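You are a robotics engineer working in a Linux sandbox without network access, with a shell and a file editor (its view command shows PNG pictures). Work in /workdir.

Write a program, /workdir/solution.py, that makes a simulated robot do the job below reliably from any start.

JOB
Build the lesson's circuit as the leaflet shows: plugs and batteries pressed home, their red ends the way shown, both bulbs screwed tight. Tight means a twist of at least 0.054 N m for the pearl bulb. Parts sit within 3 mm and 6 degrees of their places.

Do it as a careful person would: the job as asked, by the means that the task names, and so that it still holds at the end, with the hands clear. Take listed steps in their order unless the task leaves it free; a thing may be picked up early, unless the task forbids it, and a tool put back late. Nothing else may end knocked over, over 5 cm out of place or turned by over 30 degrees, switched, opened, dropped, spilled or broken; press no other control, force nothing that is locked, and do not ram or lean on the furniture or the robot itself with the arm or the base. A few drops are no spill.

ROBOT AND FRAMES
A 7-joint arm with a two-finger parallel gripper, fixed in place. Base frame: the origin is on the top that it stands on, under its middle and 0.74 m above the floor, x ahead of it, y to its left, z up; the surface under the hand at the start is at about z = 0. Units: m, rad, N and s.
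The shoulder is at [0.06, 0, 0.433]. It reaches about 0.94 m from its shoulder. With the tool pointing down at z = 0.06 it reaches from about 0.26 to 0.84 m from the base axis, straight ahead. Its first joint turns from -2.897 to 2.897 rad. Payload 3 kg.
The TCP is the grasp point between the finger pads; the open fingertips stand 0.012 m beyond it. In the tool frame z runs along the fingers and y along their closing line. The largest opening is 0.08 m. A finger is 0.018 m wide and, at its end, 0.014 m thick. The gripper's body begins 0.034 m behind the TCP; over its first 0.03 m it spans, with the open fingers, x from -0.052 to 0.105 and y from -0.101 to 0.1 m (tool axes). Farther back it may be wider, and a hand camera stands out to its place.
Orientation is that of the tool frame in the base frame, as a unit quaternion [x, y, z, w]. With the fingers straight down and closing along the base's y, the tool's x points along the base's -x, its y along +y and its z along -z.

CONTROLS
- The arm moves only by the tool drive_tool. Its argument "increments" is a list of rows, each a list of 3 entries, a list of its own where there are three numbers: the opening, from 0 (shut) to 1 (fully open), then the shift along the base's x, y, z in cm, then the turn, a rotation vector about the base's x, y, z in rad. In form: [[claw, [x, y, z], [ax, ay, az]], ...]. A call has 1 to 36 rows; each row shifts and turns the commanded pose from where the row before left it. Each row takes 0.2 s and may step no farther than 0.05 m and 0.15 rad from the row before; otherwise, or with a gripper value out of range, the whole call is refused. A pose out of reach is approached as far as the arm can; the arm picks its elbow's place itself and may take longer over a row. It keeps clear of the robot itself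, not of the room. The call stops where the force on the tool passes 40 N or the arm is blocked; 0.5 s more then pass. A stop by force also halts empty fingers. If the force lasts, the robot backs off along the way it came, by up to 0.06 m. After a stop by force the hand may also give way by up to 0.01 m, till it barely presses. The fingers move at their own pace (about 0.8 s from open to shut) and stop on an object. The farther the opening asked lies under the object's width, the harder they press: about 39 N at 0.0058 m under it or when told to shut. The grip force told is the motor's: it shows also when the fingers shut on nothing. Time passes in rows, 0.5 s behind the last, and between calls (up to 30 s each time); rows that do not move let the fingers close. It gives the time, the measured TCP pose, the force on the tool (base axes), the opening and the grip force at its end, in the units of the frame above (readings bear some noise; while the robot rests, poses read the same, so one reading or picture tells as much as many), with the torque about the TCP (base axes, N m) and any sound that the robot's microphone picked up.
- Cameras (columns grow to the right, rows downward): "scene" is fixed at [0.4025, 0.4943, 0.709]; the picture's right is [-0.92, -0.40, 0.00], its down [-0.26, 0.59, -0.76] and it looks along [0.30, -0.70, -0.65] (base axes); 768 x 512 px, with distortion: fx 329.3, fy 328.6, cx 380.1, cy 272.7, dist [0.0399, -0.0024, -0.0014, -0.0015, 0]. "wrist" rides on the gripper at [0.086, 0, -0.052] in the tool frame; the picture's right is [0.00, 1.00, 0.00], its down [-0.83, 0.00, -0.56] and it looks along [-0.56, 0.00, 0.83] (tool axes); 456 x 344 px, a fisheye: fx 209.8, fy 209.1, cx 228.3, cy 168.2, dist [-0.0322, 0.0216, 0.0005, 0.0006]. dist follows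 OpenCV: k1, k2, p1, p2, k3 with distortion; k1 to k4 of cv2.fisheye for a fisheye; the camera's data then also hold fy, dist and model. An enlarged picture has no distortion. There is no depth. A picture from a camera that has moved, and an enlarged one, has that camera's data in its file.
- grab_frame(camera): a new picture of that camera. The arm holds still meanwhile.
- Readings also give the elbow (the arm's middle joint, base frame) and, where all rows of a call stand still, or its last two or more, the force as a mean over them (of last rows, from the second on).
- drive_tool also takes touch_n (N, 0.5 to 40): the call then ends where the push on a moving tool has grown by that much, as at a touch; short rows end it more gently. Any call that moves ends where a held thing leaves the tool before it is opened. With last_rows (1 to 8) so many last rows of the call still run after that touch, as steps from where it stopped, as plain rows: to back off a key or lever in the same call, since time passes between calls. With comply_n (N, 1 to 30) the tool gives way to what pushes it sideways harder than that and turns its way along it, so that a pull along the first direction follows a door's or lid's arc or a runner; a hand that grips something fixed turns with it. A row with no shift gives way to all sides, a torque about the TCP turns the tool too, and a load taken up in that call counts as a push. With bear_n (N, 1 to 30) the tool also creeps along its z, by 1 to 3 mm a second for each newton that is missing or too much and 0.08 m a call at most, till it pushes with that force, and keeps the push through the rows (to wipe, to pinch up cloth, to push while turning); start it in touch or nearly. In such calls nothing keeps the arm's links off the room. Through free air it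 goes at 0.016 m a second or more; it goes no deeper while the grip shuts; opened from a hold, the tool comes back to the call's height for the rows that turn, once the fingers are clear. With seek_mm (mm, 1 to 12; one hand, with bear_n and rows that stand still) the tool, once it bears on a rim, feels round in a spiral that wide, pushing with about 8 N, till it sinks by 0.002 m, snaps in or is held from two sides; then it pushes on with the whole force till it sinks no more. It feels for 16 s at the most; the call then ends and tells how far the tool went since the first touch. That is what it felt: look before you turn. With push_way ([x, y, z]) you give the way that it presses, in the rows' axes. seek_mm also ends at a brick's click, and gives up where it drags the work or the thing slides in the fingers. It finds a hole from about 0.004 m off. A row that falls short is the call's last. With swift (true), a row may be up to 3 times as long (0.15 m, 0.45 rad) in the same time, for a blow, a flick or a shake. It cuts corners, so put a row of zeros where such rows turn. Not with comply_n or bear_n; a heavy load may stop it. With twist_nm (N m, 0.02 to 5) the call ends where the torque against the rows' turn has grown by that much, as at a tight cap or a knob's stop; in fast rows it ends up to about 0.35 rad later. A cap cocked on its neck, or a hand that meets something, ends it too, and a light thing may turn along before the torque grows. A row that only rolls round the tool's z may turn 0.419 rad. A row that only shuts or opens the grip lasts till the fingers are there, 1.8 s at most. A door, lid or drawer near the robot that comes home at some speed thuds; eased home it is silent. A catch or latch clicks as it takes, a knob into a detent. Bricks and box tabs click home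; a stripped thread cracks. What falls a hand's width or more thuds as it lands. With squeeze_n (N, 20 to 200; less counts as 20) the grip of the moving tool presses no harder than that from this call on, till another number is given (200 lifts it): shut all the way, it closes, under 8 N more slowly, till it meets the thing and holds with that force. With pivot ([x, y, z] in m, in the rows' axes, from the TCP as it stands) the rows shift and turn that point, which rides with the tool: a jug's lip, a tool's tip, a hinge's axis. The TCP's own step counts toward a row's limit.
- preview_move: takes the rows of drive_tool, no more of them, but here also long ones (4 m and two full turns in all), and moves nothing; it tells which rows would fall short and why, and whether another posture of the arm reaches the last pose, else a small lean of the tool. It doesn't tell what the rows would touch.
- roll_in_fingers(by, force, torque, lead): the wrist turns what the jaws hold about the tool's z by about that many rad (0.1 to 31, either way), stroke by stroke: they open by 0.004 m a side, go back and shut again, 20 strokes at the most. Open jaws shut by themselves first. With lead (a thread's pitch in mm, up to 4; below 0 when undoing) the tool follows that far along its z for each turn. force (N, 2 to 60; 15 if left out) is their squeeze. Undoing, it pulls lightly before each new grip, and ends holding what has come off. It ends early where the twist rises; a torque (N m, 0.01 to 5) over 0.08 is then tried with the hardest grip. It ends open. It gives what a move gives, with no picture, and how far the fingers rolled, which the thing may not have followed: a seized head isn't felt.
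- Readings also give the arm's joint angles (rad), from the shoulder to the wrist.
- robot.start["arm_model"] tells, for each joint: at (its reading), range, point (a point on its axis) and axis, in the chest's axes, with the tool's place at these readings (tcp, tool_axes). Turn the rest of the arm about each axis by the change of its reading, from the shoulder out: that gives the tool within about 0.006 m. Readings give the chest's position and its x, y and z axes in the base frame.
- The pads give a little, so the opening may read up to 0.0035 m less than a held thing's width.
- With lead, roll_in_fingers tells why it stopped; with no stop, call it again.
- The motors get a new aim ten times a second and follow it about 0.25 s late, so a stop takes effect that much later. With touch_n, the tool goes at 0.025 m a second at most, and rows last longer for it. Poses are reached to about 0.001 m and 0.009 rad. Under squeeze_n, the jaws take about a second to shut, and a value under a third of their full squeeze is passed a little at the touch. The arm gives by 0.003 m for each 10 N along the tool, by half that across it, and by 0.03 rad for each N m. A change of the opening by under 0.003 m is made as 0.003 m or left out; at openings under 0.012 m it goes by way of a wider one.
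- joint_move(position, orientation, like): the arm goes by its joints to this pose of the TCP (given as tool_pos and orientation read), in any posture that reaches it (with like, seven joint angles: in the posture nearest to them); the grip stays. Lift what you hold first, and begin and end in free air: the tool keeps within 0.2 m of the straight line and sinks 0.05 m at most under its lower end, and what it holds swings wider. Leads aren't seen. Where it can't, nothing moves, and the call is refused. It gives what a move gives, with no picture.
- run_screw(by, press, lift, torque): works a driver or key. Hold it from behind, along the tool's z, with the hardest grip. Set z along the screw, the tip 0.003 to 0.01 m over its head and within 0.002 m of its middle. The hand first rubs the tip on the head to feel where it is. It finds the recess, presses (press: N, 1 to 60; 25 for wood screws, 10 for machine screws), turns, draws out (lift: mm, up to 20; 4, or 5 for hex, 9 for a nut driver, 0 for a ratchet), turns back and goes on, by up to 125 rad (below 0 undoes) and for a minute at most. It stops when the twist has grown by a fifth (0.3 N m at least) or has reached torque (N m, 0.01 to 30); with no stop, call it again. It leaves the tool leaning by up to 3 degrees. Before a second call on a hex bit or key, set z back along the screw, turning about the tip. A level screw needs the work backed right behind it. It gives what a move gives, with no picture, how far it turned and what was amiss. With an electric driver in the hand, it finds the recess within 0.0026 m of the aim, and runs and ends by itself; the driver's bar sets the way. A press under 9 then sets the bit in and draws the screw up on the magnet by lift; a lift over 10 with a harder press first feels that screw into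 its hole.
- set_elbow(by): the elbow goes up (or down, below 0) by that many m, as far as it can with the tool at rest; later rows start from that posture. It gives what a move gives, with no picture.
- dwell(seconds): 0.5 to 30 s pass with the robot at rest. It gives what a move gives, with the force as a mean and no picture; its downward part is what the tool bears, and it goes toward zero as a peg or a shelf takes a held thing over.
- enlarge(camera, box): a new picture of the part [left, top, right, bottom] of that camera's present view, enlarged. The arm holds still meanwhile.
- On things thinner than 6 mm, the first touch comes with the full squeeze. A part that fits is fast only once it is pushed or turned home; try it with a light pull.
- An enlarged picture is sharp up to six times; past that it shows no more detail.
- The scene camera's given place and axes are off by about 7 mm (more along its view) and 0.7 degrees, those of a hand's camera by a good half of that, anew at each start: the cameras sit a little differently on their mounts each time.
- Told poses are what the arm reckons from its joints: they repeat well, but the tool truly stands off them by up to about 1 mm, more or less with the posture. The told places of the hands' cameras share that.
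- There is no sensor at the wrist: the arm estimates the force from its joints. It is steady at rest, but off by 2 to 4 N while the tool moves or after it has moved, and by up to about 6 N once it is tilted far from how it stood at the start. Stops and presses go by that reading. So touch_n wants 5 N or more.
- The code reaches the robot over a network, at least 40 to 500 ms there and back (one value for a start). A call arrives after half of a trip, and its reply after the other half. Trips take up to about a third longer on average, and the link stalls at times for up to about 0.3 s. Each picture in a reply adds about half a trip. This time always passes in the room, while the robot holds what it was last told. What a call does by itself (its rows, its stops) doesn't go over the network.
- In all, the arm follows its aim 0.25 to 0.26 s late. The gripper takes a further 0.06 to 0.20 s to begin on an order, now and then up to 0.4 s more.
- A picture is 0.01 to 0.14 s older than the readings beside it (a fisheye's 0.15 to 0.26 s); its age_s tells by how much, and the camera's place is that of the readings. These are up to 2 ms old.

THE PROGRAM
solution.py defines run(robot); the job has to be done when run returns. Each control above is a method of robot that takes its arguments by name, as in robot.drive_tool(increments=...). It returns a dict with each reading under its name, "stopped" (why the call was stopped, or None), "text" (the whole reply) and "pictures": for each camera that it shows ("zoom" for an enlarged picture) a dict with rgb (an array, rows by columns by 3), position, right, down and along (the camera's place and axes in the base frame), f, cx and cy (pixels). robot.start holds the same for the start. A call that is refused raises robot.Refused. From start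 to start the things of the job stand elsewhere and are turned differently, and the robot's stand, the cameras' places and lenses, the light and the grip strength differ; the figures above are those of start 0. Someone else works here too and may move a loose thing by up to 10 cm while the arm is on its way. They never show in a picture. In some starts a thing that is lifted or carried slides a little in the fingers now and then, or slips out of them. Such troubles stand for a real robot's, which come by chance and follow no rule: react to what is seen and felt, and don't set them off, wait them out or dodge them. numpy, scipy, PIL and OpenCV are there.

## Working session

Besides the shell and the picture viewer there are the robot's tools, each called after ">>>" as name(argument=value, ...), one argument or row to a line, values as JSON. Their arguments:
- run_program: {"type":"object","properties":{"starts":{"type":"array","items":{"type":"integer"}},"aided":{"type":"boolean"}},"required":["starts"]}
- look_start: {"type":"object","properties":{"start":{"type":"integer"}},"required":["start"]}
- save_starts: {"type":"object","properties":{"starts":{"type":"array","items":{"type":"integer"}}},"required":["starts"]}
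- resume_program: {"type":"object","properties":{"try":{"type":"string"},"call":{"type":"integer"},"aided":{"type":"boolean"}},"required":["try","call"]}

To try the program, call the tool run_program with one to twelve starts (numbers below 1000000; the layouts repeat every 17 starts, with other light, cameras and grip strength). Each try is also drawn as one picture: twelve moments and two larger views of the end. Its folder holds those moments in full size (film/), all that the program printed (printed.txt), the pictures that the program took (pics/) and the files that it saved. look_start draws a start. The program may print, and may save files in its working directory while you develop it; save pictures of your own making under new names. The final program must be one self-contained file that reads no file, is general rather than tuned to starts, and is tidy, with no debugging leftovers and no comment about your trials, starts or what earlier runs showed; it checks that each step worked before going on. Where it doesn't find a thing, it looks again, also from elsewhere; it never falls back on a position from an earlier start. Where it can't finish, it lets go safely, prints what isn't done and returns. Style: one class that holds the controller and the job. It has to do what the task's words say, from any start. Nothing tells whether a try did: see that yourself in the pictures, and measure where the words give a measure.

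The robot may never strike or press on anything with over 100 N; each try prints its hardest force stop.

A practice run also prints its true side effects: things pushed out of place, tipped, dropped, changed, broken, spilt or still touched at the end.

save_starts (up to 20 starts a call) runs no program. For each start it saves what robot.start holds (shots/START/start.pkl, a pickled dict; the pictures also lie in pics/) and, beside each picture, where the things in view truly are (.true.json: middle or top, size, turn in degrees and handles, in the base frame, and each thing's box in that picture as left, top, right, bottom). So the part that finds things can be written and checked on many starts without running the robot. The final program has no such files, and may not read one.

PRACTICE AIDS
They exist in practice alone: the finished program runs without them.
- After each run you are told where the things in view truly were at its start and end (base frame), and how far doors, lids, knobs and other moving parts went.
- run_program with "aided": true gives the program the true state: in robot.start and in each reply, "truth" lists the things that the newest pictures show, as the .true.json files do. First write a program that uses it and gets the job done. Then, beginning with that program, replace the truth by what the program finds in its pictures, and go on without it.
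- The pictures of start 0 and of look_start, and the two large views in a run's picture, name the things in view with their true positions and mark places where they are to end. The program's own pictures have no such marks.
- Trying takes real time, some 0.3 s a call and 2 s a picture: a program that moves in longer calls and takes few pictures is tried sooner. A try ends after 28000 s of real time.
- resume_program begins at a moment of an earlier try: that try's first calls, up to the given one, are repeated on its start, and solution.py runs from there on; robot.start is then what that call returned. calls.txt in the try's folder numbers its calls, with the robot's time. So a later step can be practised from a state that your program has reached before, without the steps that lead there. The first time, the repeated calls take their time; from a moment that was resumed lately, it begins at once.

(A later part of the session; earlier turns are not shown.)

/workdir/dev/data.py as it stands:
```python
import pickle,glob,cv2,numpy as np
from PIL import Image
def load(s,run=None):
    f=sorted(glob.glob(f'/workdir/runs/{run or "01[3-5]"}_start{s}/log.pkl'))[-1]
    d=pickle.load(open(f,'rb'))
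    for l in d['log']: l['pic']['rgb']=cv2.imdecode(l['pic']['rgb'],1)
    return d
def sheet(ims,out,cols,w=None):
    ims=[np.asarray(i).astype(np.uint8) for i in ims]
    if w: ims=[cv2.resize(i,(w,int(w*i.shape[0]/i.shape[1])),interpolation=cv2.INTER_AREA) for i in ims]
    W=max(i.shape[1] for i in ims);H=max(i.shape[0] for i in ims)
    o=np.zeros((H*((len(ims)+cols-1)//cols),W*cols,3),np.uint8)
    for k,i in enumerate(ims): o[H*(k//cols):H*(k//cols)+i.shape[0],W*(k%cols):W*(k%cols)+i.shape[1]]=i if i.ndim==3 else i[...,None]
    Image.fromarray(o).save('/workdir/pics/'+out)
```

View /workdir/pics/a.png

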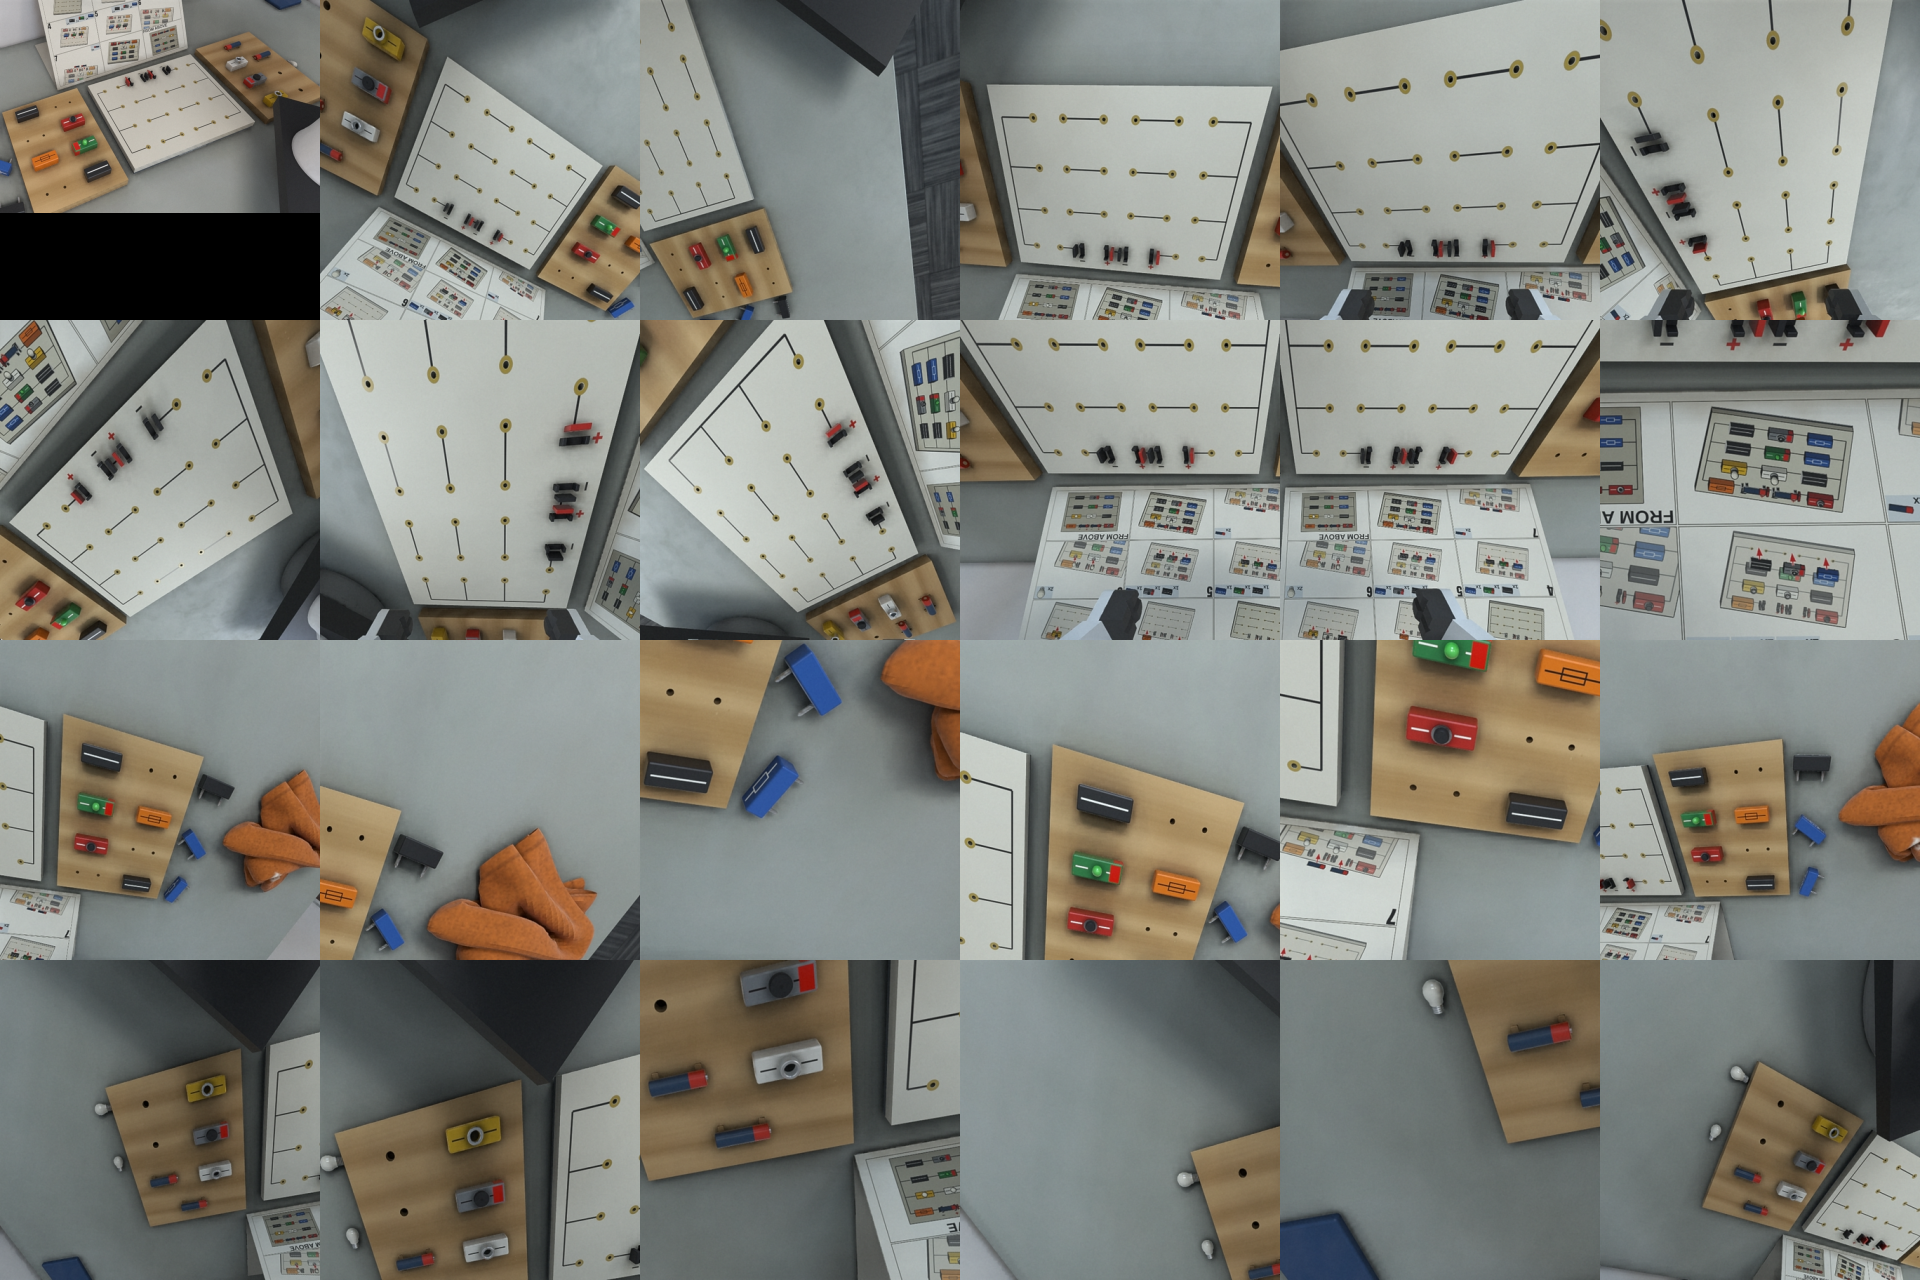

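View /workdir/pics/b.png

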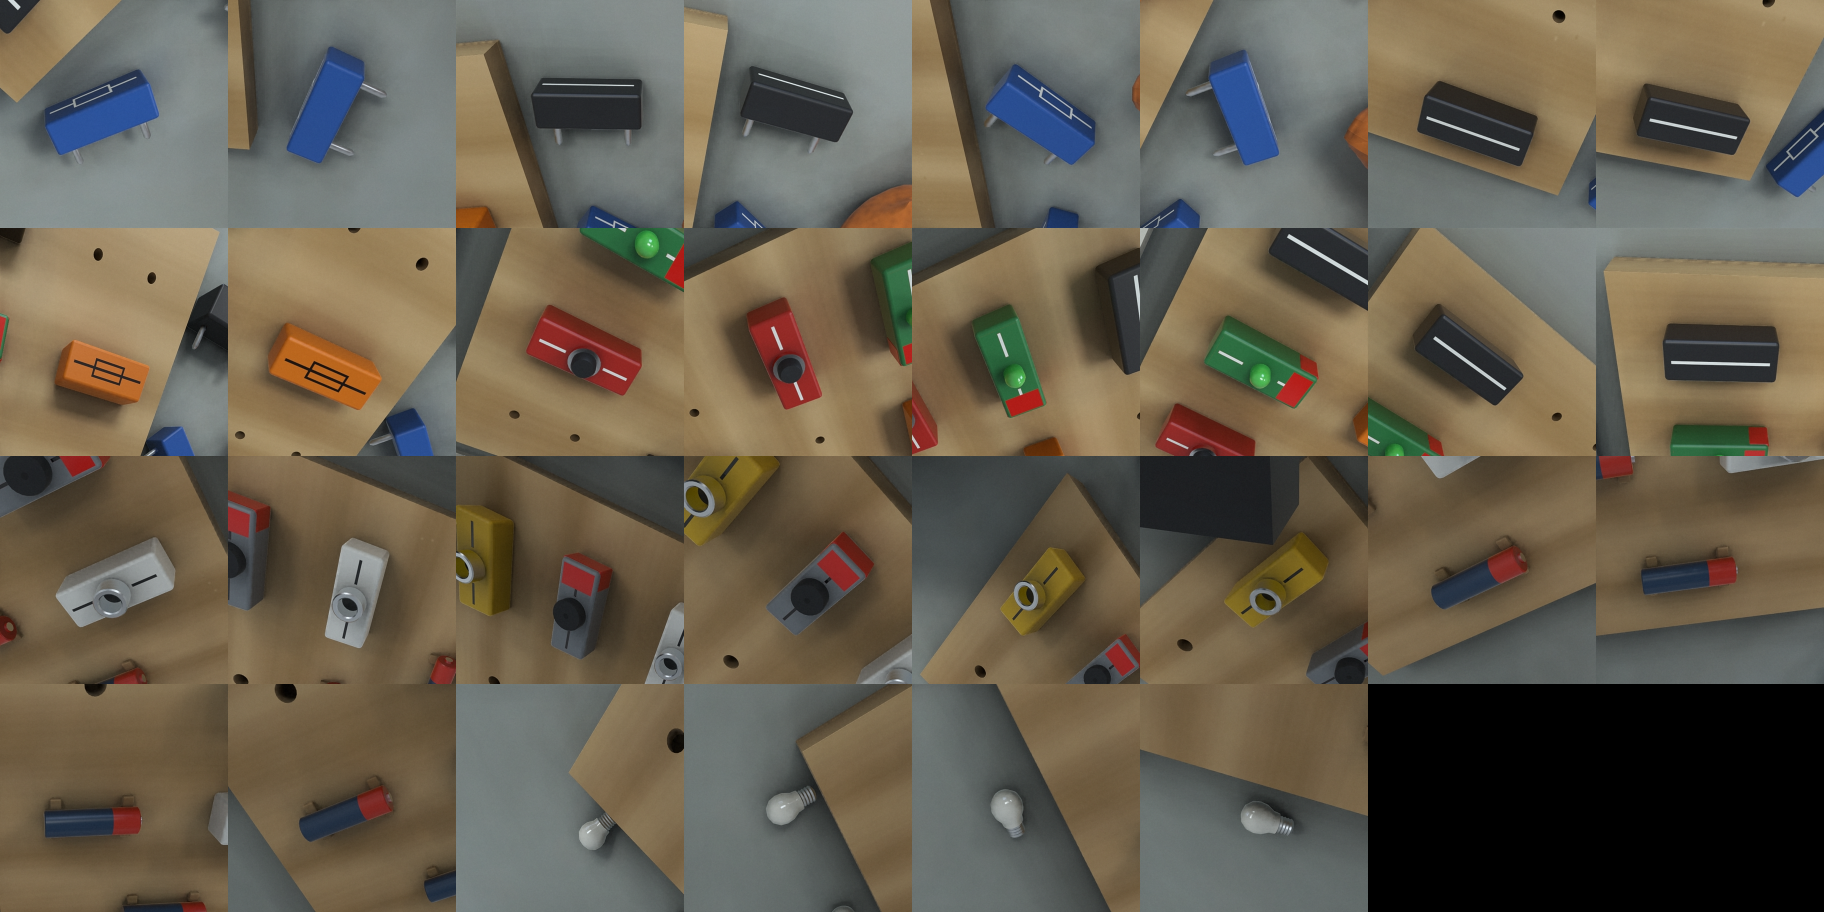

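>>> run_program(
  starts=[1,2,3,4,5,6,7,8,10,11,12,13],
  aided=true,
)

```text
start 1: the program ran to its end; ended at 200 s after 161 calls; force stops 0; side effects: none; picture: runs/014_start1/film.png
truly, at the start (base frame, m): circuit panel middle [0.334, 0.199, 0.021], turned -93.0 degrees; push switch plug middle [0.35, 0.444, 0.029], turned -90.0 degrees; fuse plug middle [0.445, 0.606, 0.011], turned 143.0 degrees; link plug middle [0.202, 0.643, 0.011], turned -74.0 degrees; white lamp plug middle [0.348, -0.049, 0.03], turned -91.0 degrees; yellow lamp plug middle [0.221, -0.048, 0.03], turned -91.0 degrees; resistor plug middle [0.314, 0.635, 0.011], turned 23.0 degrees; diode plug middle [0.286, 0.444, 0.03], turned -90.0 degrees; link plug middle [0.35, 0.536, 0.025], turned -90.0 degrees; resistor plug middle [0.413, 0.444, 0.025], turned -90.0 degrees; buzzer plug middle [0.284, -0.049, 0.028], turned -91.0 degrees; link plug middle [0.413, 0.536, 0.025], turned -90.0 degrees; pearl bulb middle [0.283, -0.234, 0.007], turned -84.0 degrees; pearl bulb middle [0.381, -0.224, 0.007], turned 166.0 degrees; battery middle [0.347, -0.141, 0.029], turned -91.0 degrees; battery middle [0.411, -0.096, 0.029], turned -91.0 degrees
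truly, at the end (base frame, m): circuit panel middle [0.334, 0.199, 0.021], turned -93.0 degrees; push switch plug middle [0.35, 0.444, 0.029], turned -90.0 degrees; fuse plug middle [0.445, 0.606, 0.011], turned 143.0 degrees; link plug middle [0.202, 0.643, 0.011], turned -74.0 degrees; white lamp plug middle [0.348, -0.049, 0.03], turned -91.0 degrees; yellow lamp plug middle [0.221, -0.048, 0.03], turned -91.0 degrees; resistor plug middle [0.314, 0.635, 0.011], turned 23.0 degrees; diode plug middle [0.286, 0.444, 0.03], turned -90.0 degrees; link plug middle [0.35, 0.536, 0.025], turned -90.0 degrees; resistor plug middle [0.413, 0.444, 0.025], turned -90.0 degrees; buzzer plug middle [0.284, -0.049, 0.028], turned -91.0 degrees; link plug middle [0.413, 0.536, 0.025], turned -90.0 degrees; pearl bulb middle [0.283, -0.234, 0.007], turned -84.0 degrees; pearl bulb middle [0.381, -0.224, 0.007], turned 166.0 degrees; battery middle [0.347, -0.141, 0.029], turned -91.0 degrees; battery middle [0.411, -0.096, 0.029], turned -91.0 degrees
done 54 cpu 2.81680998

start 2: the program ran to its end; ended at 199 s after 162 calls; force stops 0; side effects: none; picture: runs/014_start2/film.png
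truly, at the start (base frame, m): circuit panel middle [0.293, 0.258, 0.021], turned -91.0 degrees; push switch plug middle [0.3, 0.494, 0.029], turned -90.0 degrees; fuse plug middle [0.236, 0.586, 0.025], turned -90.0 degrees; link plug middle [0.193, 0.69, 0.011], turned -22.0 degrees; white lamp plug middle [0.148, -0.164, 0.011], turned 147.0 degrees; yellow lamp plug middle [0.173, 0.006, 0.03], turned -90.0 degrees; resistor plug middle [0.074, 0.577, 0.011], turned -55.0 degrees; diode plug middle [0.236, 0.494, 0.03], turned -90.0 degrees; link plug middle [0.294, 0.68, 0.011], turned -52.0 degrees; resistor plug middle [0.379, 0.68, 0.011], turned 24.0 degrees; buzzer plug middle [0.236, 0.006, 0.028], turned -90.0 degrees; link plug middle [0.363, 0.586, 0.025], turned -90.0 degrees; pearl bulb middle [0.235, -0.155, 0.007], turned -80.0 degrees; pearl bulb middle [0.309, -0.151, 0.007], turned 91.0 degrees; battery middle [0.3, -0.086, 0.029], turned -90.0 degrees; battery middle [0.363, -0.04, 0.029], turned -90.0 degrees
truly, at the end (base frame, m): circuit panel middle [0.293, 0.258, 0.021], turned -91.0 degrees; push switch plug middle [0.3, 0.494, 0.029], turned -90.0 degrees; fuse plug middle [0.236, 0.586, 0.025], turned -90.0 degrees; link plug middle [0.193, 0.69, 0.011], turned -22.0 degrees; white lamp plug middle [0.148, -0.164, 0.011], turned 147.0 degrees; yellow lamp plug middle [0.173, 0.006, 0.03], turned -90.0 degrees; resistor plug middle [0.074, 0.577, 0.011], turned -55.0 degrees; diode plug middle [0.236, 0.494, 0.03], turned -90.0 degrees; link plug middle [0.294, 0.68, 0.011], turned -52.0 degrees; resistor plug middle [0.379, 0.68, 0.011], turned 24.0 degrees; buzzer plug middle [0.236, 0.006, 0.028], turned -90.0 degrees; link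 plug middle [0.363, 0.586, 0.025], turned -90.0 degrees; pearl bulb middle [0.235, -0.155, 0.007], turned -80.0 degrees; pearl bulb middle [0.309, -0.151, 0.007], turned 91.0 degrees; battery middle [0.3, -0.086, 0.029], turned -90.0 degrees; battery middle [0.363, -0.04, 0.029], turned -90.0 degrees
done 54 cpu 3.610368858

start 3: the program ran to its end; ended at 139 s after 116 calls; force stops 0; side effects: none; picture: runs/014_start3/film.png
truly, at the start (base frame, m): circuit panel middle [0.302, 0.199, 0.021], turned -96.0 degrees; push switch plug middle [0.335, 0.634, 0.011], turned -171.0 degrees; fuse plug middle [0.286, 0.536, 0.025], turned -90.0 degrees; link plug middle [0.196, 0.627, 0.011], turned -92.0 degrees; white lamp plug middle [0.323, -0.244, 0.011], turned -94.0 degrees; yellow lamp plug middle [0.223, -0.044, 0.03], turned -90.0 degrees; resistor plug middle [0.26, 0.611, 0.011], turned 170.0 degrees; diode plug middle [0.286, 0.444, 0.03], turned -90.0 degrees; link plug middle [0.184, 0.492, 0.024], turned 90.0 degrees; resistor plug middle [0.413, 0.444, 0.025], turned -90.0 degrees; buzzer plug middle [0.286, -0.044, 0.028], turned -90.0 degrees; link plug middle [0.545, 0.558, 0.011], turned 107.0 degrees; pearl bulb middle [0.468, -0.051, 0.007], turned 5.0 degrees; pearl bulb middle [0.184, -0.203, 0.007], turned -164.0 degrees; battery middle [0.35, -0.136, 0.029], turned -90.0 degrees; battery middle [0.413, -0.09, 0.029], turned -90.0 degrees
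truly, at the end (base frame, m): circuit panel middle [0.302, 0.199, 0.021], turned -96.0 degrees; push switch plug middle [0.335, 0.634, 0.011], turned -171.0 degrees; fuse plug middle [0.286, 0.536, 0.025], turned -90.0 degrees; link plug middle [0.196, 0.627, 0.011], turned -92.0 degrees; resistor plug middle [0.26, 0.611, 0.011], turned 170.0 degrees; diode plug middle [0.286, 0.444, 0.03], turned -90.0 degrees; link plug middle [0.184, 0.492, 0.024], turned 90.0 degrees; resistor plug middle [0.413, 0.444, 0.025], turned -90.0 degrees; link plug middle [0.545, 0.558, 0.011], turned 107.0 degrees; plug board middle [0.318, 0.49, 0.011], turned -90.0 degrees; orange t-shirt middle [0.288, 0.807, 0.026], its own corners (two of the hem, then the upper outer ends) [[0.233, 0.784, 0.006], [0.258, 0.831, 0.002], [0.297, 0.773, 0.001], [0.286, 0.953, 0.007]], the middle of its top edge [0.327, 0.845, 0.002], 20% lying open; circuit leaflet middle [0.578, 0.204, 0.133], turned -92.0 degrees
ERR no place to look from
done 40 cpu 2.153166018

start 4: the program ran to its end; ended at 185 s after 159 calls; force stops 0; side effects: none; picture: runs/014_start4/film.png
truly, at the start (base frame, m): circuit panel middle [0.32, 0.098, 0.021], turned -91.0 degrees; push switch plug middle [0.349, 0.336, 0.029], turned -92.0 degrees; fuse plug middle [0.294, 0.529, 0.011], turned -170.0 degrees; link plug middle [0.548, 0.517, 0.011], turned 92.0 degrees; white lamp plug middle [0.399, -0.334, 0.011], turned -167.0 degrees; yellow lamp plug middle [0.223, -0.144, 0.03], turned -90.0 degrees; resistor plug middle [0.213, 0.524, 0.011], turned 153.0 degrees; diode plug middle [0.285, 0.338, 0.03], turned -92.0 degrees; link plug middle [0.352, 0.428, 0.025], turned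 -92.0 degrees; resistor plug middle [0.412, 0.335, 0.025], turned -92.0 degrees; buzzer plug middle [0.286, -0.144, 0.028], turned -90.0 degrees; link plug middle [0.452, 0.532, 0.011], turned 25.0 degrees; pearl bulb middle [0.162, -0.334, 0.007], turned 163.0 degrees; pearl bulb middle [0.262, -0.329, 0.007], turned -146.0 degrees; battery middle [0.35, -0.236, 0.029], turned -90.0 degrees; battery middle [0.413, -0.19, 0.029], turned -90.0 degrees
truly, at the end (base frame, m): circuit panel middle [0.32, 0.098, 0.021], turned -91.0 degrees; push switch plug middle [0.349, 0.336, 0.029], turned -92.0 degrees; fuse plug middle [0.294, 0.529, 0.011], turned -170.0 degrees; link plug middle [0.548, 0.517, 0.011], turned 92.0 degrees; white lamp plug middle [0.399, -0.334, 0.011], turned -167.0 degrees; yellow lamp plug middle [0.223, -0.144, 0.03], turned -90.0 degrees; resistor plug middle [0.213, 0.524, 0.011], turned 153.0 degrees; diode plug middle [0.285, 0.338, 0.03], turned -92.0 degrees; link plug middle [0.352, 0.428, 0.025], turned -92.0 degrees; resistor plug middle [0.412, 0.335, 0.025], turned -92.0 degrees; buzzer plug middle [0.286, -0.144, 0.028], turned -90.0 degrees; link plug middle [0.452, 0.532, 0.011], turned 25.0 degrees; pearl bulb middle [0.162, -0.334, 0.007], turned 163.0 degrees; pearl bulb middle [0.262, -0.329, 0.007], turned -146.0 degrees; battery middle [0.35, -0.236, 0.029], turned -90.0 degrees; battery middle [0.413, -0.19, 0.029], turned -90.0 degrees
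done 54 cpu 2.873658578

start 5: the program ran to its end; ended at 166 s after 151 calls; force stops 0; side effects: none; picture: runs/014_start5/film.png
truly, at the start (base frame, m): circuit panel middle [0.306, -0.18, 0.021], turned -136.0 degrees; push switch plug middle [0.491, -0.004, 0.029], turned -135.0 degrees; fuse plug middle [0.479, 0.22, 0.011], turned 170.0 degrees; link plug middle [0.401, 0.086, 0.025], turned -135.0 degrees; white lamp plug middle [0.146, -0.349, 0.03], turned -135.0 degrees; yellow lamp plug middle [0.056, -0.26, 0.03], turned -135.0 degrees; resistor plug middle [0.578, 0.183, 0.011], turned -22.0 degrees; diode plug middle [0.445, 0.041, 0.03], turned -135.0 degrees; link plug middle [0.617, 0.115, 0.011], turned 128.0 degrees; resistor plug middle [0.688, 0.053, 0.011], turned -56.0 degrees; buzzer plug middle [-0.061, -0.412, 0.011], turned 40.0 degrees; link plug middle [0.6, 0.016, 0.025], turned -135.0 degrees; pearl bulb middle [-0.009, -0.325, 0.027], turned 135.0 degrees; pearl bulb middle [-0.019, -0.417, 0.007], turned -164.0 degrees; battery middle [0.081, -0.414, 0.029], turned -135.0 degrees; battery middle [0.158, -0.426, 0.029], turned -135.0 degrees
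truly, at the end (base frame, m): circuit panel middle [0.306, -0.18, 0.021], turned -136.0 degrees; push switch plug middle [0.491, -0.004, 0.029], turned -135.0 degrees; fuse plug middle [0.479, 0.22, 0.011], turned 170.0 degrees; link plug middle [0.401, 0.086, 0.025], turned -135.0 degrees; white lamp plug middle [0.146, -0.349, 0.03], turned -135.0 degrees; yellow lamp plug middle [0.056, -0.26, 0.03], turned -135.0 degrees; resistor plug middle [0.578, 0.183, 0.011], turned -22.0 degrees; diode plug middle [0.445, 0.041, 0.03], turned -135.0 degrees; link plug middle [0.617, 0.115, 0.011], turned 128.0 degrees; resistor plug middle [0.688, 0.053, 0.011], turned -56.0 degrees; buzzer plug middle [-0.061, -0.412, 0.011], turned 40.0 degrees; link plug middle [0.6, 0.016, 0.025], turned -135.0 degrees; pearl bulb middle [-0.009, -0.325, 0.027], turned 135.0 degrees; pearl bulb middle [-0.019, -0.417, 0.007], turned -164.0 degrees; battery middle [0.081, -0.414, 0.029], turned -135.0 degrees; battery middle [0.158, -0.426, 0.029], turned -135.0 degrees
done 54 cpu 2.631681354

start 6: the program ran to its end; ended at 146 s after 148 calls; force stops 0; side effects: none; picture: runs/014_start6/film.png
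truly, at the start (base frame, m): circuit panel middle [0.275, 0.298, 0.021], turned -87.0 degrees; push switch plug middle [0.35, 0.544, 0.029], turned -90.0 degrees; fuse plug middle [0.267, 0.732, 0.011], turned -95.0 degrees; link plug middle [0.223, 0.544, 0.025], turned -90.0 degrees; white lamp plug middle [0.34, 0.047, 0.03], turned -94.0 degrees; yellow lamp plug middle [0.214, 0.056, 0.03], turned -94.0 degrees; resistor plug middle [0.441, 0.691, 0.024], turned -6.0 degrees; diode plug middle [0.286, 0.544, 0.03], turned -90.0 degrees; link plug middle [0.358, 0.741, 0.011], turned 65.0 degrees; resistor plug middle [0.413, 0.544, 0.025], turned -90.0 degrees; buzzer plug middle [0.268, -0.128, 0.011], turned 84.0 degrees; link plug middle [0.183, 0.735, 0.011], turned 1.0 degrees; pearl bulb middle [0.298, -0.111, 0.007], turned -126.0 degrees; battery middle [0.334, -0.045, 0.029], turned -94.0 degrees; battery middle [0.4, -0.003, 0.029], turned -94.0 degrees; circuit leaflet middle [0.574, 0.31, 0.133], turned -90.0 degrees
truly, at the end (base frame, m): circuit panel middle [0.275, 0.298, 0.021], turned -87.0 degrees; push switch plug middle [0.35, 0.544, 0.029], turned -90.0 degrees; fuse plug middle [0.267, 0.732, 0.011], turned -95.0 degrees; link plug middle [0.223, 0.544, 0.025], turned -90.0 degrees; white lamp plug middle [0.34, 0.047, 0.03], turned -94.0 degrees; yellow lamp plug middle [0.214, 0.056, 0.03], turned -94.0 degrees; resistor plug middle [0.441, 0.691, 0.024], turned -6.0 degrees; diode plug middle [0.286, 0.544, 0.03], turned -90.0 degrees; link plug middle [0.358, 0.741, 0.011], turned 65.0 degrees; resistor plug middle [0.413, 0.544, 0.025], turned -90.0 degrees; buzzer plug middle [0.268, -0.128, 0.011], turned 84.0 degrees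; link plug middle [0.183, 0.735, 0.011], turned 1.0 degrees; pearl bulb middle [0.298, -0.111, 0.007], turned -126.0 degrees; pearl bulb middle [0.22, -0.102, 0.007], turned -66.0 degrees; battery middle [0.334, -0.045, 0.029], turned -94.0 degrees; battery middle [0.4, -0.003, 0.029], turned -94.0 degrees
done 52 cpu 2.843320576

start 7: the program ran to its end; ended at 175 s after 158 calls; force stops 0; side effects: none; picture: runs/014_start7/film.png
truly, at the start (base frame, m): circuit panel middle [0.31, 0.206, 0.021], turned -92.0 degrees; push switch plug middle [0.351, 0.442, 0.029], turned -89.0 degrees; fuse plug middle [0.49, 0.438, 0.011], turned -66.0 degrees; link plug middle [0.329, 0.622, 0.011], turned 2.0 degrees; white lamp plug middle [0.243, -0.285, 0.011], turned -22.0 degrees; yellow lamp plug middle [0.235, -0.025, 0.03], turned -102.0 degrees; resistor plug middle [0.206, 0.634, 0.011], turned -158.0 degrees; diode plug middle [0.287, 0.441, 0.03], turned -89.0 degrees; link plug middle [0.349, 0.534, 0.025], turned -89.0 degrees; resistor plug middle [0.414, 0.443, 0.025], turned -89.0 degrees; buzzer plug middle [0.296, -0.038, 0.028], turned -102.0 degrees; link plug middle [0.437, 0.627, 0.011], turned 177.0 degrees; pearl bulb middle [0.185, -0.217, 0.007], turned 131.0 degrees; pearl bulb middle [0.348, -0.226, 0.007], turned -125.0 degrees; battery middle [0.34, -0.142, 0.029], turned -102.0 degrees; battery middle [0.411, -0.11, 0.029], turned -102.0 degrees
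truly, at the end (base frame, m): circuit panel middle [0.31, 0.206, 0.021], turned -92.0 degrees; push switch plug middle [0.351, 0.442, 0.029], turned -89.0 degrees; fuse plug middle [0.49, 0.438, 0.011], turned -66.0 degrees; link plug middle [0.329, 0.622, 0.011], turned 2.0 degrees; white lamp plug middle [0.243, -0.285, 0.011], turned -22.0 degrees; yellow lamp plug middle [0.235, -0.025, 0.03], turned -102.0 degrees; resistor plug middle [0.206, 0.634, 0.011], turned -158.0 degrees; diode plug middle [0.287, 0.441, 0.03], turned -89.0 degrees; link plug middle [0.349, 0.534, 0.025], turned -89.0 degrees; resistor plug middle [0.414, 0.443, 0.025], turned -89.0 degrees; buzzer plug middle [0.296, -0.038, 0.028], turned -102.0 degrees; link plug middle [0.437, 0.627, 0.011], turned 177.0 degrees; pearl bulb middle [0.185, -0.217, 0.007], turned 131.0 degrees; pearl bulb middle [0.348, -0.226, 0.007], turned -125.0 degrees; battery middle [0.34, -0.142, 0.029], turned -102.0 degrees; battery middle [0.411, -0.11, 0.029], turned -102.0 degrees
done 54 cpu 3.116038988

start 8: the program ran to its end; ended at 162 s after 153 calls; force stops 0; side effects: none; picture: runs/014_start8/film.png
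truly, at the start (base frame, m): circuit panel middle [0.434, 0.006, 0.021], turned -135.0 degrees; push switch plug middle [0.632, 0.137, 0.029], turned -135.0 degrees; fuse plug middle [0.729, 0.299, 0.011], turned -37.0 degrees; link plug middle [0.678, 0.379, 0.011], turned -111.0 degrees; white lamp plug middle [0.287, -0.208, 0.03], turned -135.0 degrees; yellow lamp plug middle [0.197, -0.118, 0.03], turned -135.0 degrees; resistor plug middle [0.607, 0.292, 0.025], turned -135.0 degrees; diode plug middle [0.587, 0.182, 0.03], turned -135.0 degrees; link plug middle [0.697, 0.202, 0.025], turned -135.0 degrees; resistor plug middle [0.677, 0.093, 0.025], turned -135.0 degrees; link plug middle [0.811, 0.224, 0.011], turned 82.0 degrees; pearl bulb middle [0.21, -0.38, 0.007], turned -153.0 degrees; pearl bulb middle [0.158, -0.318, 0.007], turned -143.0 degrees; battery middle [0.222, -0.273, 0.029], turned -135.0 degrees; battery middle [0.299, -0.285, 0.029], turned -135.0 degrees; circuit leaflet middle [0.564, -0.24, 0.133], turned -136.0 degrees
truly, at the end (base frame, m): circuit panel middle [0.434, 0.006, 0.021], turned -135.0 degrees; push switch plug middle [0.632, 0.137, 0.029], turned -135.0 degrees; fuse plug middle [0.729, 0.299, 0.011], turned -37.0 degrees; link plug middle [0.678, 0.379, 0.011], turned -111.0 degrees; white lamp plug middle [0.287, -0.208, 0.03], turned -135.0 degrees; yellow lamp plug middle [0.197, -0.118, 0.03], turned -135.0 degrees; resistor plug middle [0.607, 0.292, 0.025], turned -135.0 degrees; diode plug middle [0.587, 0.182, 0.03], turned -135.0 degrees; link plug middle [0.697, 0.202, 0.025], turned -135.0 degrees; resistor plug middle [0.677, 0.093, 0.025], turned -135.0 degrees; buzzer plug middle [0.047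, -0.222, 0.011], turned 106.0 degrees; link plug middle [0.811, 0.224, 0.011], turned 82.0 degrees; pearl bulb middle [0.21, -0.38, 0.007], turned -153.0 degrees; pearl bulb middle [0.158, -0.318, 0.007], turned -143.0 degrees; battery middle [0.222, -0.273, 0.029], turned -135.0 degrees; battery middle [0.299, -0.285, 0.029], turned -135.0 degrees
done 52 cpu 2.723994218

start 10: the program ran to its end; ended at 231 s after 159 calls; force stops 0; side effects: none; picture: runs/014_start10/film.png
truly, at the start (base frame, m): circuit panel middle [0.264, 0.101, 0.021], turned -96.0 degrees; push switch plug middle [0.3, 0.344, 0.029], turned -90.0 degrees; fuse plug middle [0.229, 0.534, 0.011], turned -85.0 degrees; link plug middle [0.153, 0.533, 0.011], turned 3.0 degrees; white lamp plug middle [0.3, -0.144, 0.03], turned -90.0 degrees; yellow lamp plug middle [0.173, -0.144, 0.03], turned -90.0 degrees; resistor plug middle [0.173, 0.436, 0.025], turned -90.0 degrees; diode plug middle [0.236, 0.344, 0.03], turned -90.0 degrees; link plug middle [0.294, 0.53, 0.011], turned 178.0 degrees; resistor plug middle [0.363, 0.344, 0.025], turned -90.0 degrees; buzzer plug middle [0.236, -0.144, 0.028], turned -90.0 degrees; link plug middle [0.387, 0.533, 0.011], turned -21.0 degrees; pearl bulb middle [0.138, -0.3, 0.007], turned 30.0 degrees; battery middle [0.3, -0.236, 0.029], turned -90.0 degrees; battery middle [0.363, -0.19, 0.029], turned -90.0 degrees; circuit leaflet middle [0.524, 0.104, 0.133], turned -91.0 degrees
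truly, at the end (base frame, m): circuit panel middle [0.264, 0.101, 0.021], turned -96.0 degrees; push switch plug middle [0.3, 0.344, 0.029], turned -90.0 degrees; fuse plug middle [0.229, 0.534, 0.011], turned -85.0 degrees; link plug middle [0.153, 0.533, 0.011], turned 3.0 degrees; white lamp plug middle [0.3, -0.144, 0.03], turned -90.0 degrees; yellow lamp plug middle [0.173, -0.144, 0.03], turned -90.0 degrees; resistor plug middle [0.173, 0.436, 0.025], turned -90.0 degrees; diode plug middle [0.236, 0.344, 0.03], turned -90.0 degrees; link plug middle [0.294, 0.53, 0.011], turned 178.0 degrees; resistor plug middle [0.363, 0.344, 0.025], turned -90.0 degrees; buzzer plug middle [0.236, -0.144, 0.028], turned -90.0 degrees; link plug middle [0.387, 0.533, 0.011], turned -21.0 degrees; pearl bulb middle [0.138, -0.3, 0.007], turned 30.0 degrees; pearl bulb middle [0.308, -0.299, 0.007], turned 95.0 degrees; battery middle [0.3, -0.236, 0.029], turned -90.0 degrees; battery middle [0.363, -0.19, 0.029], turned -90.0 degrees
done 52 cpu 3.042491241

start 11: the program ran to its end; ended at 173 s after 157 calls; force stops 0; side effects: none; picture: runs/014_start11/film.png
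truly, at the start (base frame, m): circuit panel middle [0.329, 0.195, 0.021], turned -90.0 degrees; push switch plug middle [0.342, 0.438, 0.029], turned -89.0 degrees; fuse plug middle [0.278, 0.53, 0.025], turned -89.0 degrees; link plug middle [0.258, 0.618, 0.011], turned 161.0 degrees; white lamp plug middle [0.361, -0.239, 0.011], turned -39.0 degrees; yellow lamp plug middle [0.223, -0.044, 0.03], turned -90.0 degrees; resistor plug middle [0.373, 0.624, 0.011], turned 126.0 degrees; diode plug middle [0.278, 0.438, 0.03], turned -89.0 degrees; link plug middle [0.456, 0.637, 0.011], turned -63.0 degrees; resistor plug middle [0.405, 0.439, 0.025], turned -89.0 degrees; buzzer plug middle [0.286, -0.044, 0.028], turned -90.0 degrees; link plug middle [0.405, 0.531, 0.025], turned -89.0 degrees; pearl bulb middle [0.266, -0.204, 0.007], turned 101.0 degrees; pearl bulb middle [0.19, -0.243, 0.007], turned 177.0 degrees; battery middle [0.35, -0.136, 0.029], turned -90.0 degrees; battery middle [0.413, -0.09, 0.029], turned -90.0 degrees
truly, at the end (base frame, m): circuit panel middle [0.329, 0.195, 0.021], turned -90.0 degrees; push switch plug middle [0.342, 0.438, 0.029], turned -89.0 degrees; fuse plug middle [0.278, 0.53, 0.025], turned -89.0 degrees; link plug middle [0.258, 0.618, 0.011], turned 161.0 degrees; white lamp plug middle [0.361, -0.239, 0.011], turned -39.0 degrees; yellow lamp plug middle [0.223, -0.044, 0.03], turned -90.0 degrees; resistor plug middle [0.373, 0.624, 0.011], turned 126.0 degrees; diode plug middle [0.278, 0.438, 0.03], turned -89.0 degrees; link plug middle [0.456, 0.637, 0.011], turned -63.0 degrees; resistor plug middle [0.405, 0.439, 0.025], turned -89.0 degrees; buzzer plug middle [0.286, -0.044, 0.028], turned -90.0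 degrees; link plug middle [0.405, 0.531, 0.025], turned -89.0 degrees; pearl bulb middle [0.266, -0.204, 0.007], turned 101.0 degrees; pearl bulb middle [0.19, -0.243, 0.007], turned 177.0 degrees; battery middle [0.35, -0.136, 0.029], turned -90.0 degrees; battery middle [0.413, -0.09, 0.029], turned -90.0 degrees
done 54 cpu 3.003782668

start 12: the program ran to its end; ended at 182 s after 162 calls; force stops 0; side effects: none; picture: runs/014_start12/film.png
truly, at the start (base frame, m): circuit panel middle [0.288, 0.249, 0.021], turned -86.0 degrees; push switch plug middle [0.3, 0.494, 0.029], turned -90.0 degrees; fuse plug middle [0.307, 0.699, 0.011], turned -3.0 degrees; link plug middle [0.444, 0.49, 0.011], turned -100.0 degrees; white lamp plug middle [0.301, -0.013, 0.03], turned -94.0 degrees; yellow lamp plug middle [0.175, -0.004, 0.03], turned -94.0 degrees; resistor plug middle [0.144, 0.682, 0.011], turned -162.0 degrees; diode plug middle [0.215, 0.669, 0.011], turned 175.0 degrees; link plug middle [0.3, 0.586, 0.025], turned -90.0 degrees; resistor plug middle [0.363, 0.494, 0.025], turned -90.0 degrees; buzzer plug middle [0.158, -0.199, 0.011], turned 10.0 degrees; link plug middle [0.39, 0.673, 0.011], turned -32.0 degrees; pearl bulb middle [0.315, -0.174, 0.007], turned -6.0 degrees; pearl bulb middle [0.231, -0.1, 0.027], turned 176.0 degrees; battery middle [0.295, -0.104, 0.029], turned -94.0 degrees; battery middle [0.361, -0.063, 0.029], turned -94.0 degrees
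truly, at the end (base frame, m): circuit panel middle [0.288, 0.249, 0.021], turned -86.0 degrees; push switch plug middle [0.3, 0.494, 0.029], turned -90.0 degrees; fuse plug middle [0.307, 0.699, 0.011], turned -3.0 degrees; link plug middle [0.444, 0.49, 0.011], turned -100.0 degrees; white lamp plug middle [0.301, -0.013, 0.03], turned -94.0 degrees; yellow lamp plug middle [0.175, -0.004, 0.03], turned -94.0 degrees; resistor plug middle [0.144, 0.682, 0.011], turned -162.0 degrees; diode plug middle [0.215, 0.669, 0.011], turned 175.0 degrees; link plug middle [0.3, 0.586, 0.025], turned -90.0 degrees; resistor plug middle [0.363, 0.494, 0.025], turned -90.0 degrees; buzzer plug middle [0.158, -0.199, 0.011], turned 10.0 degrees; link plug middle [0.39, 0.673, 0.011], turned -32.0 degrees; pearl bulb middle [0.315, -0.174, 0.007], turned -6.0 degrees; pearl bulb middle [0.231, -0.1, 0.027], turned 176.0 degrees; battery middle [0.295, -0.104, 0.029], turned -94.0 degrees; battery middle [0.361, -0.063, 0.029], turned -94.0 degrees
done 54 cpu 3.110695888

start 13: the program ran to its end; ended at 217 s after 154 calls; force stops 0; side effects: none; picture: runs/014_start13/film.png
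truly, at the start (base frame, m): circuit panel middle [0.344, 0.21, 0.021], turned -89.0 degrees; push switch plug middle [0.35, 0.444, 0.029], turned -90.0 degrees; fuse plug middle [0.292, 0.619, 0.011], turned -178.0 degrees; link plug middle [0.223, 0.444, 0.025], turned -90.0 degrees; white lamp plug middle [0.303, -0.227, 0.011], turned -101.0 degrees; yellow lamp plug middle [0.223, -0.04, 0.03], turned -88.0 degrees; resistor plug middle [0.199, 0.628, 0.011], turned -22.0 degrees; diode plug middle [0.286, 0.444, 0.03], turned -90.0 degrees; link plug middle [0.459, 0.63, 0.011], turned -137.0 degrees; resistor plug middle [0.432, 0.429, 0.025], turned -165.0 degrees; buzzer plug middle [0.286, -0.038, 0.028], turned -88.0 degrees; link plug middle [0.413, 0.536, 0.025], turned -90.0 degrees; pearl bulb middle [0.193, -0.225, 0.007], turned -149.0 degrees; pearl bulb middle [0.365, -0.252, 0.007], turned -147.0 degrees; battery middle [0.353, -0.127, 0.029], turned -88.0 degrees; battery middle [0.415, -0.078, 0.029], turned -88.0 degrees
truly, at the end (base frame, m): circuit panel middle [0.344, 0.21, 0.021], turned -89.0 degrees; push switch plug middle [0.35, 0.444, 0.029], turned -90.0 degrees; fuse plug middle [0.292, 0.619, 0.011], turned -178.0 degrees; link plug middle [0.223, 0.444, 0.025], turned -90.0 degrees; white lamp plug middle [0.303, -0.227, 0.011], turned -101.0 degrees; yellow lamp plug middle [0.223, -0.04, 0.03], turned -88.0 degrees; resistor plug middle [0.199, 0.628, 0.011], turned -22.0 degrees; diode plug middle [0.286, 0.444, 0.03], turned -90.0 degrees; link plug middle [0.459, 0.63, 0.011], turned -137.0 degrees; resistor plug middle [0.432, 0.429, 0.025], turned -165.0 degrees; buzzer plug middle [0.286, -0.038, 0.028], turned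 -88.0 degrees; link plug middle [0.413, 0.536, 0.025], turned -90.0 degrees; pearl bulb middle [0.193, -0.225, 0.007], turned -149.0 degrees; pearl bulb middle [0.365, -0.252, 0.007], turned -147.0 degrees; battery middle [0.353, -0.127, 0.029], turned -88.0 degrees; battery middle [0.415, -0.078, 0.029], turned -88.0 degrees
done 54 cpu 2.759177152
```

>>> run_program(
  starts=[14,15,16],
  aided=true,
)

```text
start 14: the program ran to its end; ended at 192 s after 160 calls; force stops 0; side effects: none; picture: runs/015_start14/film.png
truly, at the start (base frame, m): circuit panel middle [0.364, -0.08, 0.021], turned -140.0 degrees; push switch plug middle [0.561, 0.066, 0.029], turned -135.0 degrees; fuse plug middle [0.619, 0.284, 0.011], turned -50.0 degrees; link plug middle [0.472, 0.156, 0.025], turned -135.0 degrees; white lamp plug middle [0.04, -0.393, 0.011], turned -52.0 degrees; yellow lamp plug middle [0.127, -0.189, 0.03], turned -135.0 degrees; resistor plug middle [0.537, 0.221, 0.025], turned -135.0 degrees; diode plug middle [0.516, 0.112, 0.03], turned -135.0 degrees; link plug middle [0.749, 0.145, 0.011], turned 125.0 degrees; resistor plug middle [0.606, 0.022, 0.025], turned -135.0 degrees; buzzer plug middle [0.171, -0.233, 0.028], turned -135.0 degrees; link plug middle [0.668, 0.204, 0.011], turned -171.0 degrees; pearl bulb middle [0.014, -0.31, 0.007], turned -165.0 degrees; pearl bulb middle [0.017, -0.331, 0.007], turned 100.0 degrees; battery middle [0.151, -0.344, 0.029], turned -135.0 degrees; battery middle [0.228, -0.356, 0.029], turned -135.0 degrees
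truly, at the end (base frame, m): circuit panel middle [0.364, -0.08, 0.021], turned -140.0 degrees; push switch plug middle [0.561, 0.066, 0.029], turned -135.0 degrees; fuse plug middle [0.619, 0.284, 0.011], turned -50.0 degrees; link plug middle [0.472, 0.156, 0.025], turned -135.0 degrees; white lamp plug middle [0.04, -0.393, 0.011], turned -52.0 degrees; yellow lamp plug middle [0.127, -0.189, 0.03], turned -135.0 degrees; resistor plug middle [0.537, 0.221, 0.025], turned -135.0 degrees; diode plug middle [0.516, 0.112, 0.03], turned -135.0 degrees; link plug middle [0.749, 0.145, 0.011], turned 125.0 degrees; resistor plug middle [0.606, 0.022, 0.025], turned -135.0 degrees; buzzer plug middle [0.171, -0.233, 0.028], turned -135.0 degrees; link plug middle [0.668, 0.204, 0.011], turned -171.0 degrees; pearl bulb middle [0.014, -0.31, 0.007], turned -165.0 degrees; pearl bulb middle [0.017, -0.331, 0.007], turned 100.0 degrees; battery middle [0.151, -0.344, 0.029], turned -135.0 degrees; battery middle [0.228, -0.356, 0.029], turned -135.0 degrees
done 54 cpu 2.747535981

start 15: the program ran to its end; ended at 170 s after 151 calls; force stops 0; side effects: none; picture: runs/015_start15/film.png
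truly, at the start (base frame, m): circuit panel middle [0.373, -0.073, 0.021], turned -135.0 degrees; push switch plug middle [0.561, 0.066, 0.029], turned -135.0 degrees; fuse plug middle [0.581, 0.177, 0.025], turned -135.0 degrees; link plug middle [0.472, 0.156, 0.025], turned -135.0 degrees; white lamp plug middle [0.216, -0.279, 0.03], turned -135.0 degrees; yellow lamp plug middle [0.127, -0.189, 0.03], turned -135.0 degrees; resistor plug middle [0.652, 0.239, 0.011], turned 85.0 degrees; diode plug middle [0.516, 0.112, 0.03], turned -135.0 degrees; link plug middle [0.626, 0.132, 0.025], turned -135.0 degrees; resistor plug middle [0.72, 0.161, 0.011], turned 134.0 degrees; buzzer plug middle [0.127, -0.457, 0.011], turned 166.0 degrees; link plug middle [0.689, -0.014, 0.011], turned -162.0 degrees; pearl bulb middle [0.082, -0.365, 0.007], turned 39.0 degrees; battery middle [0.151, -0.344, 0.029], turned -135.0 degrees; battery middle [0.228, -0.356, 0.029], turned -135.0 degrees; circuit leaflet middle [0.537, -0.286, 0.133], turned -134.0 degrees
truly, at the end (base frame, m): circuit panel middle [0.373, -0.073, 0.021], turned -135.0 degrees; push switch plug middle [0.561, 0.066, 0.029], turned -135.0 degrees; fuse plug middle [0.581, 0.177, 0.025], turned -135.0 degrees; link plug middle [0.472, 0.156, 0.025], turned -135.0 degrees; white lamp plug middle [0.216, -0.279, 0.03], turned -135.0 degrees; yellow lamp plug middle [0.127, -0.189, 0.03], turned -135.0 degrees; resistor plug middle [0.652, 0.239, 0.011], turned 85.0 degrees; diode plug middle [0.516, 0.112, 0.03], turned -135.0 degrees; link plug middle [0.626, 0.132, 0.025], turned -135.0 degrees; resistor plug middle [0.72, 0.161, 0.011], turned 134.0 degrees; buzzer plug middle [0.127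, -0.457, 0.011], turned 166.0 degrees; link plug middle [0.689, -0.014, 0.011], turned -162.0 degrees; pearl bulb middle [0.009, -0.293, 0.007], turned 74.0 degrees; pearl bulb middle [0.082, -0.365, 0.007], turned 39.0 degrees; battery middle [0.151, -0.344, 0.029], turned -135.0 degrees; battery middle [0.228, -0.356, 0.029], turned -135.0 degrees
done 52 cpu 2.707755725

start 16: the program ran to its end; ended at 215 s after 151 calls; force stops 0; side effects: none; picture: runs/015_start16/film.png
truly, at the start (base frame, m): circuit panel middle [0.338, 0.293, 0.021], turned -92.0 degrees; push switch plug middle [0.343, 0.541, 0.029], turned -89.0 degrees; fuse plug middle [0.493, 0.602, 0.011], turned 104.0 degrees; link plug middle [0.285, 0.718, 0.011], turned 162.0 degrees; white lamp plug middle [0.35, 0.056, 0.03], turned -90.0 degrees; yellow lamp plug middle [0.223, 0.056, 0.03], turned -90.0 degrees; resistor plug middle [0.214, 0.708, 0.011], turned -8.0 degrees; diode plug middle [0.279, 0.541, 0.03], turned -89.0 degrees; link plug middle [0.423, 0.728, 0.011], turned -177.0 degrees; resistor plug middle [0.406, 0.542, 0.025], turned -89.0 degrees; buzzer plug middle [0.328, -0.135, 0.011], turned 31.0 degrees; link plug middle [0.405, 0.634, 0.025], turned -89.0 degrees; pearl bulb middle [0.219, -0.14, 0.007], turned 58.0 degrees; pearl bulb middle [0.286, -0.036, 0.027], turned -180.0 degrees; battery middle [0.35, -0.036, 0.029], turned -90.0 degrees; battery middle [0.413, 0.01, 0.029], turned -90.0 degrees
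truly, at the end (base frame, m): circuit panel middle [0.338, 0.293, 0.021], turned -92.0 degrees; push switch plug middle [0.343, 0.541, 0.029], turned -89.0 degrees; fuse plug middle [0.493, 0.602, 0.011], turned 104.0 degrees; link plug middle [0.285, 0.718, 0.011], turned 162.0 degrees; white lamp plug middle [0.35, 0.056, 0.03], turned -90.0 degrees; yellow lamp plug middle [0.223, 0.056, 0.03], turned -90.0 degrees; resistor plug middle [0.214, 0.708, 0.011], turned -8.0 degrees; diode plug middle [0.279, 0.541, 0.03], turned -89.0 degrees; link plug middle [0.423, 0.728, 0.011], turned -177.0 degrees; resistor plug middle [0.406, 0.542, 0.025], turned -89.0 degrees; buzzer plug middle [0.328, -0.135, 0.011], turned 31.0 degrees; link plug middle [0.405, 0.634, 0.025], turned -89.0 degrees; pearl bulb middle [0.219, -0.14, 0.007], turned 58.0 degrees; pearl bulb middle [0.286, -0.036, 0.027], turned -180.0 degrees; battery middle [0.35, -0.036, 0.029], turned -90.0 degrees; battery middle [0.413, 0.01, 0.029], turned -90.0 degrees
done 54 cpu 2.884323441
```

```bash
cd /workdir/dev && python3 - <<E
from data import *
from vis import rect
ims=[]
for s in range(17):
    d=load(s); P=d['panel']
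    l=[l for l in d['log'] if l['tag']=='leaflet'][-1]
    im=l['pic']['rgb'][::-1,::-1]
    ims.append(im[150:420,40:416])
sheet(ims,'a.png',5,376)
E
```

```text
(no output)
```

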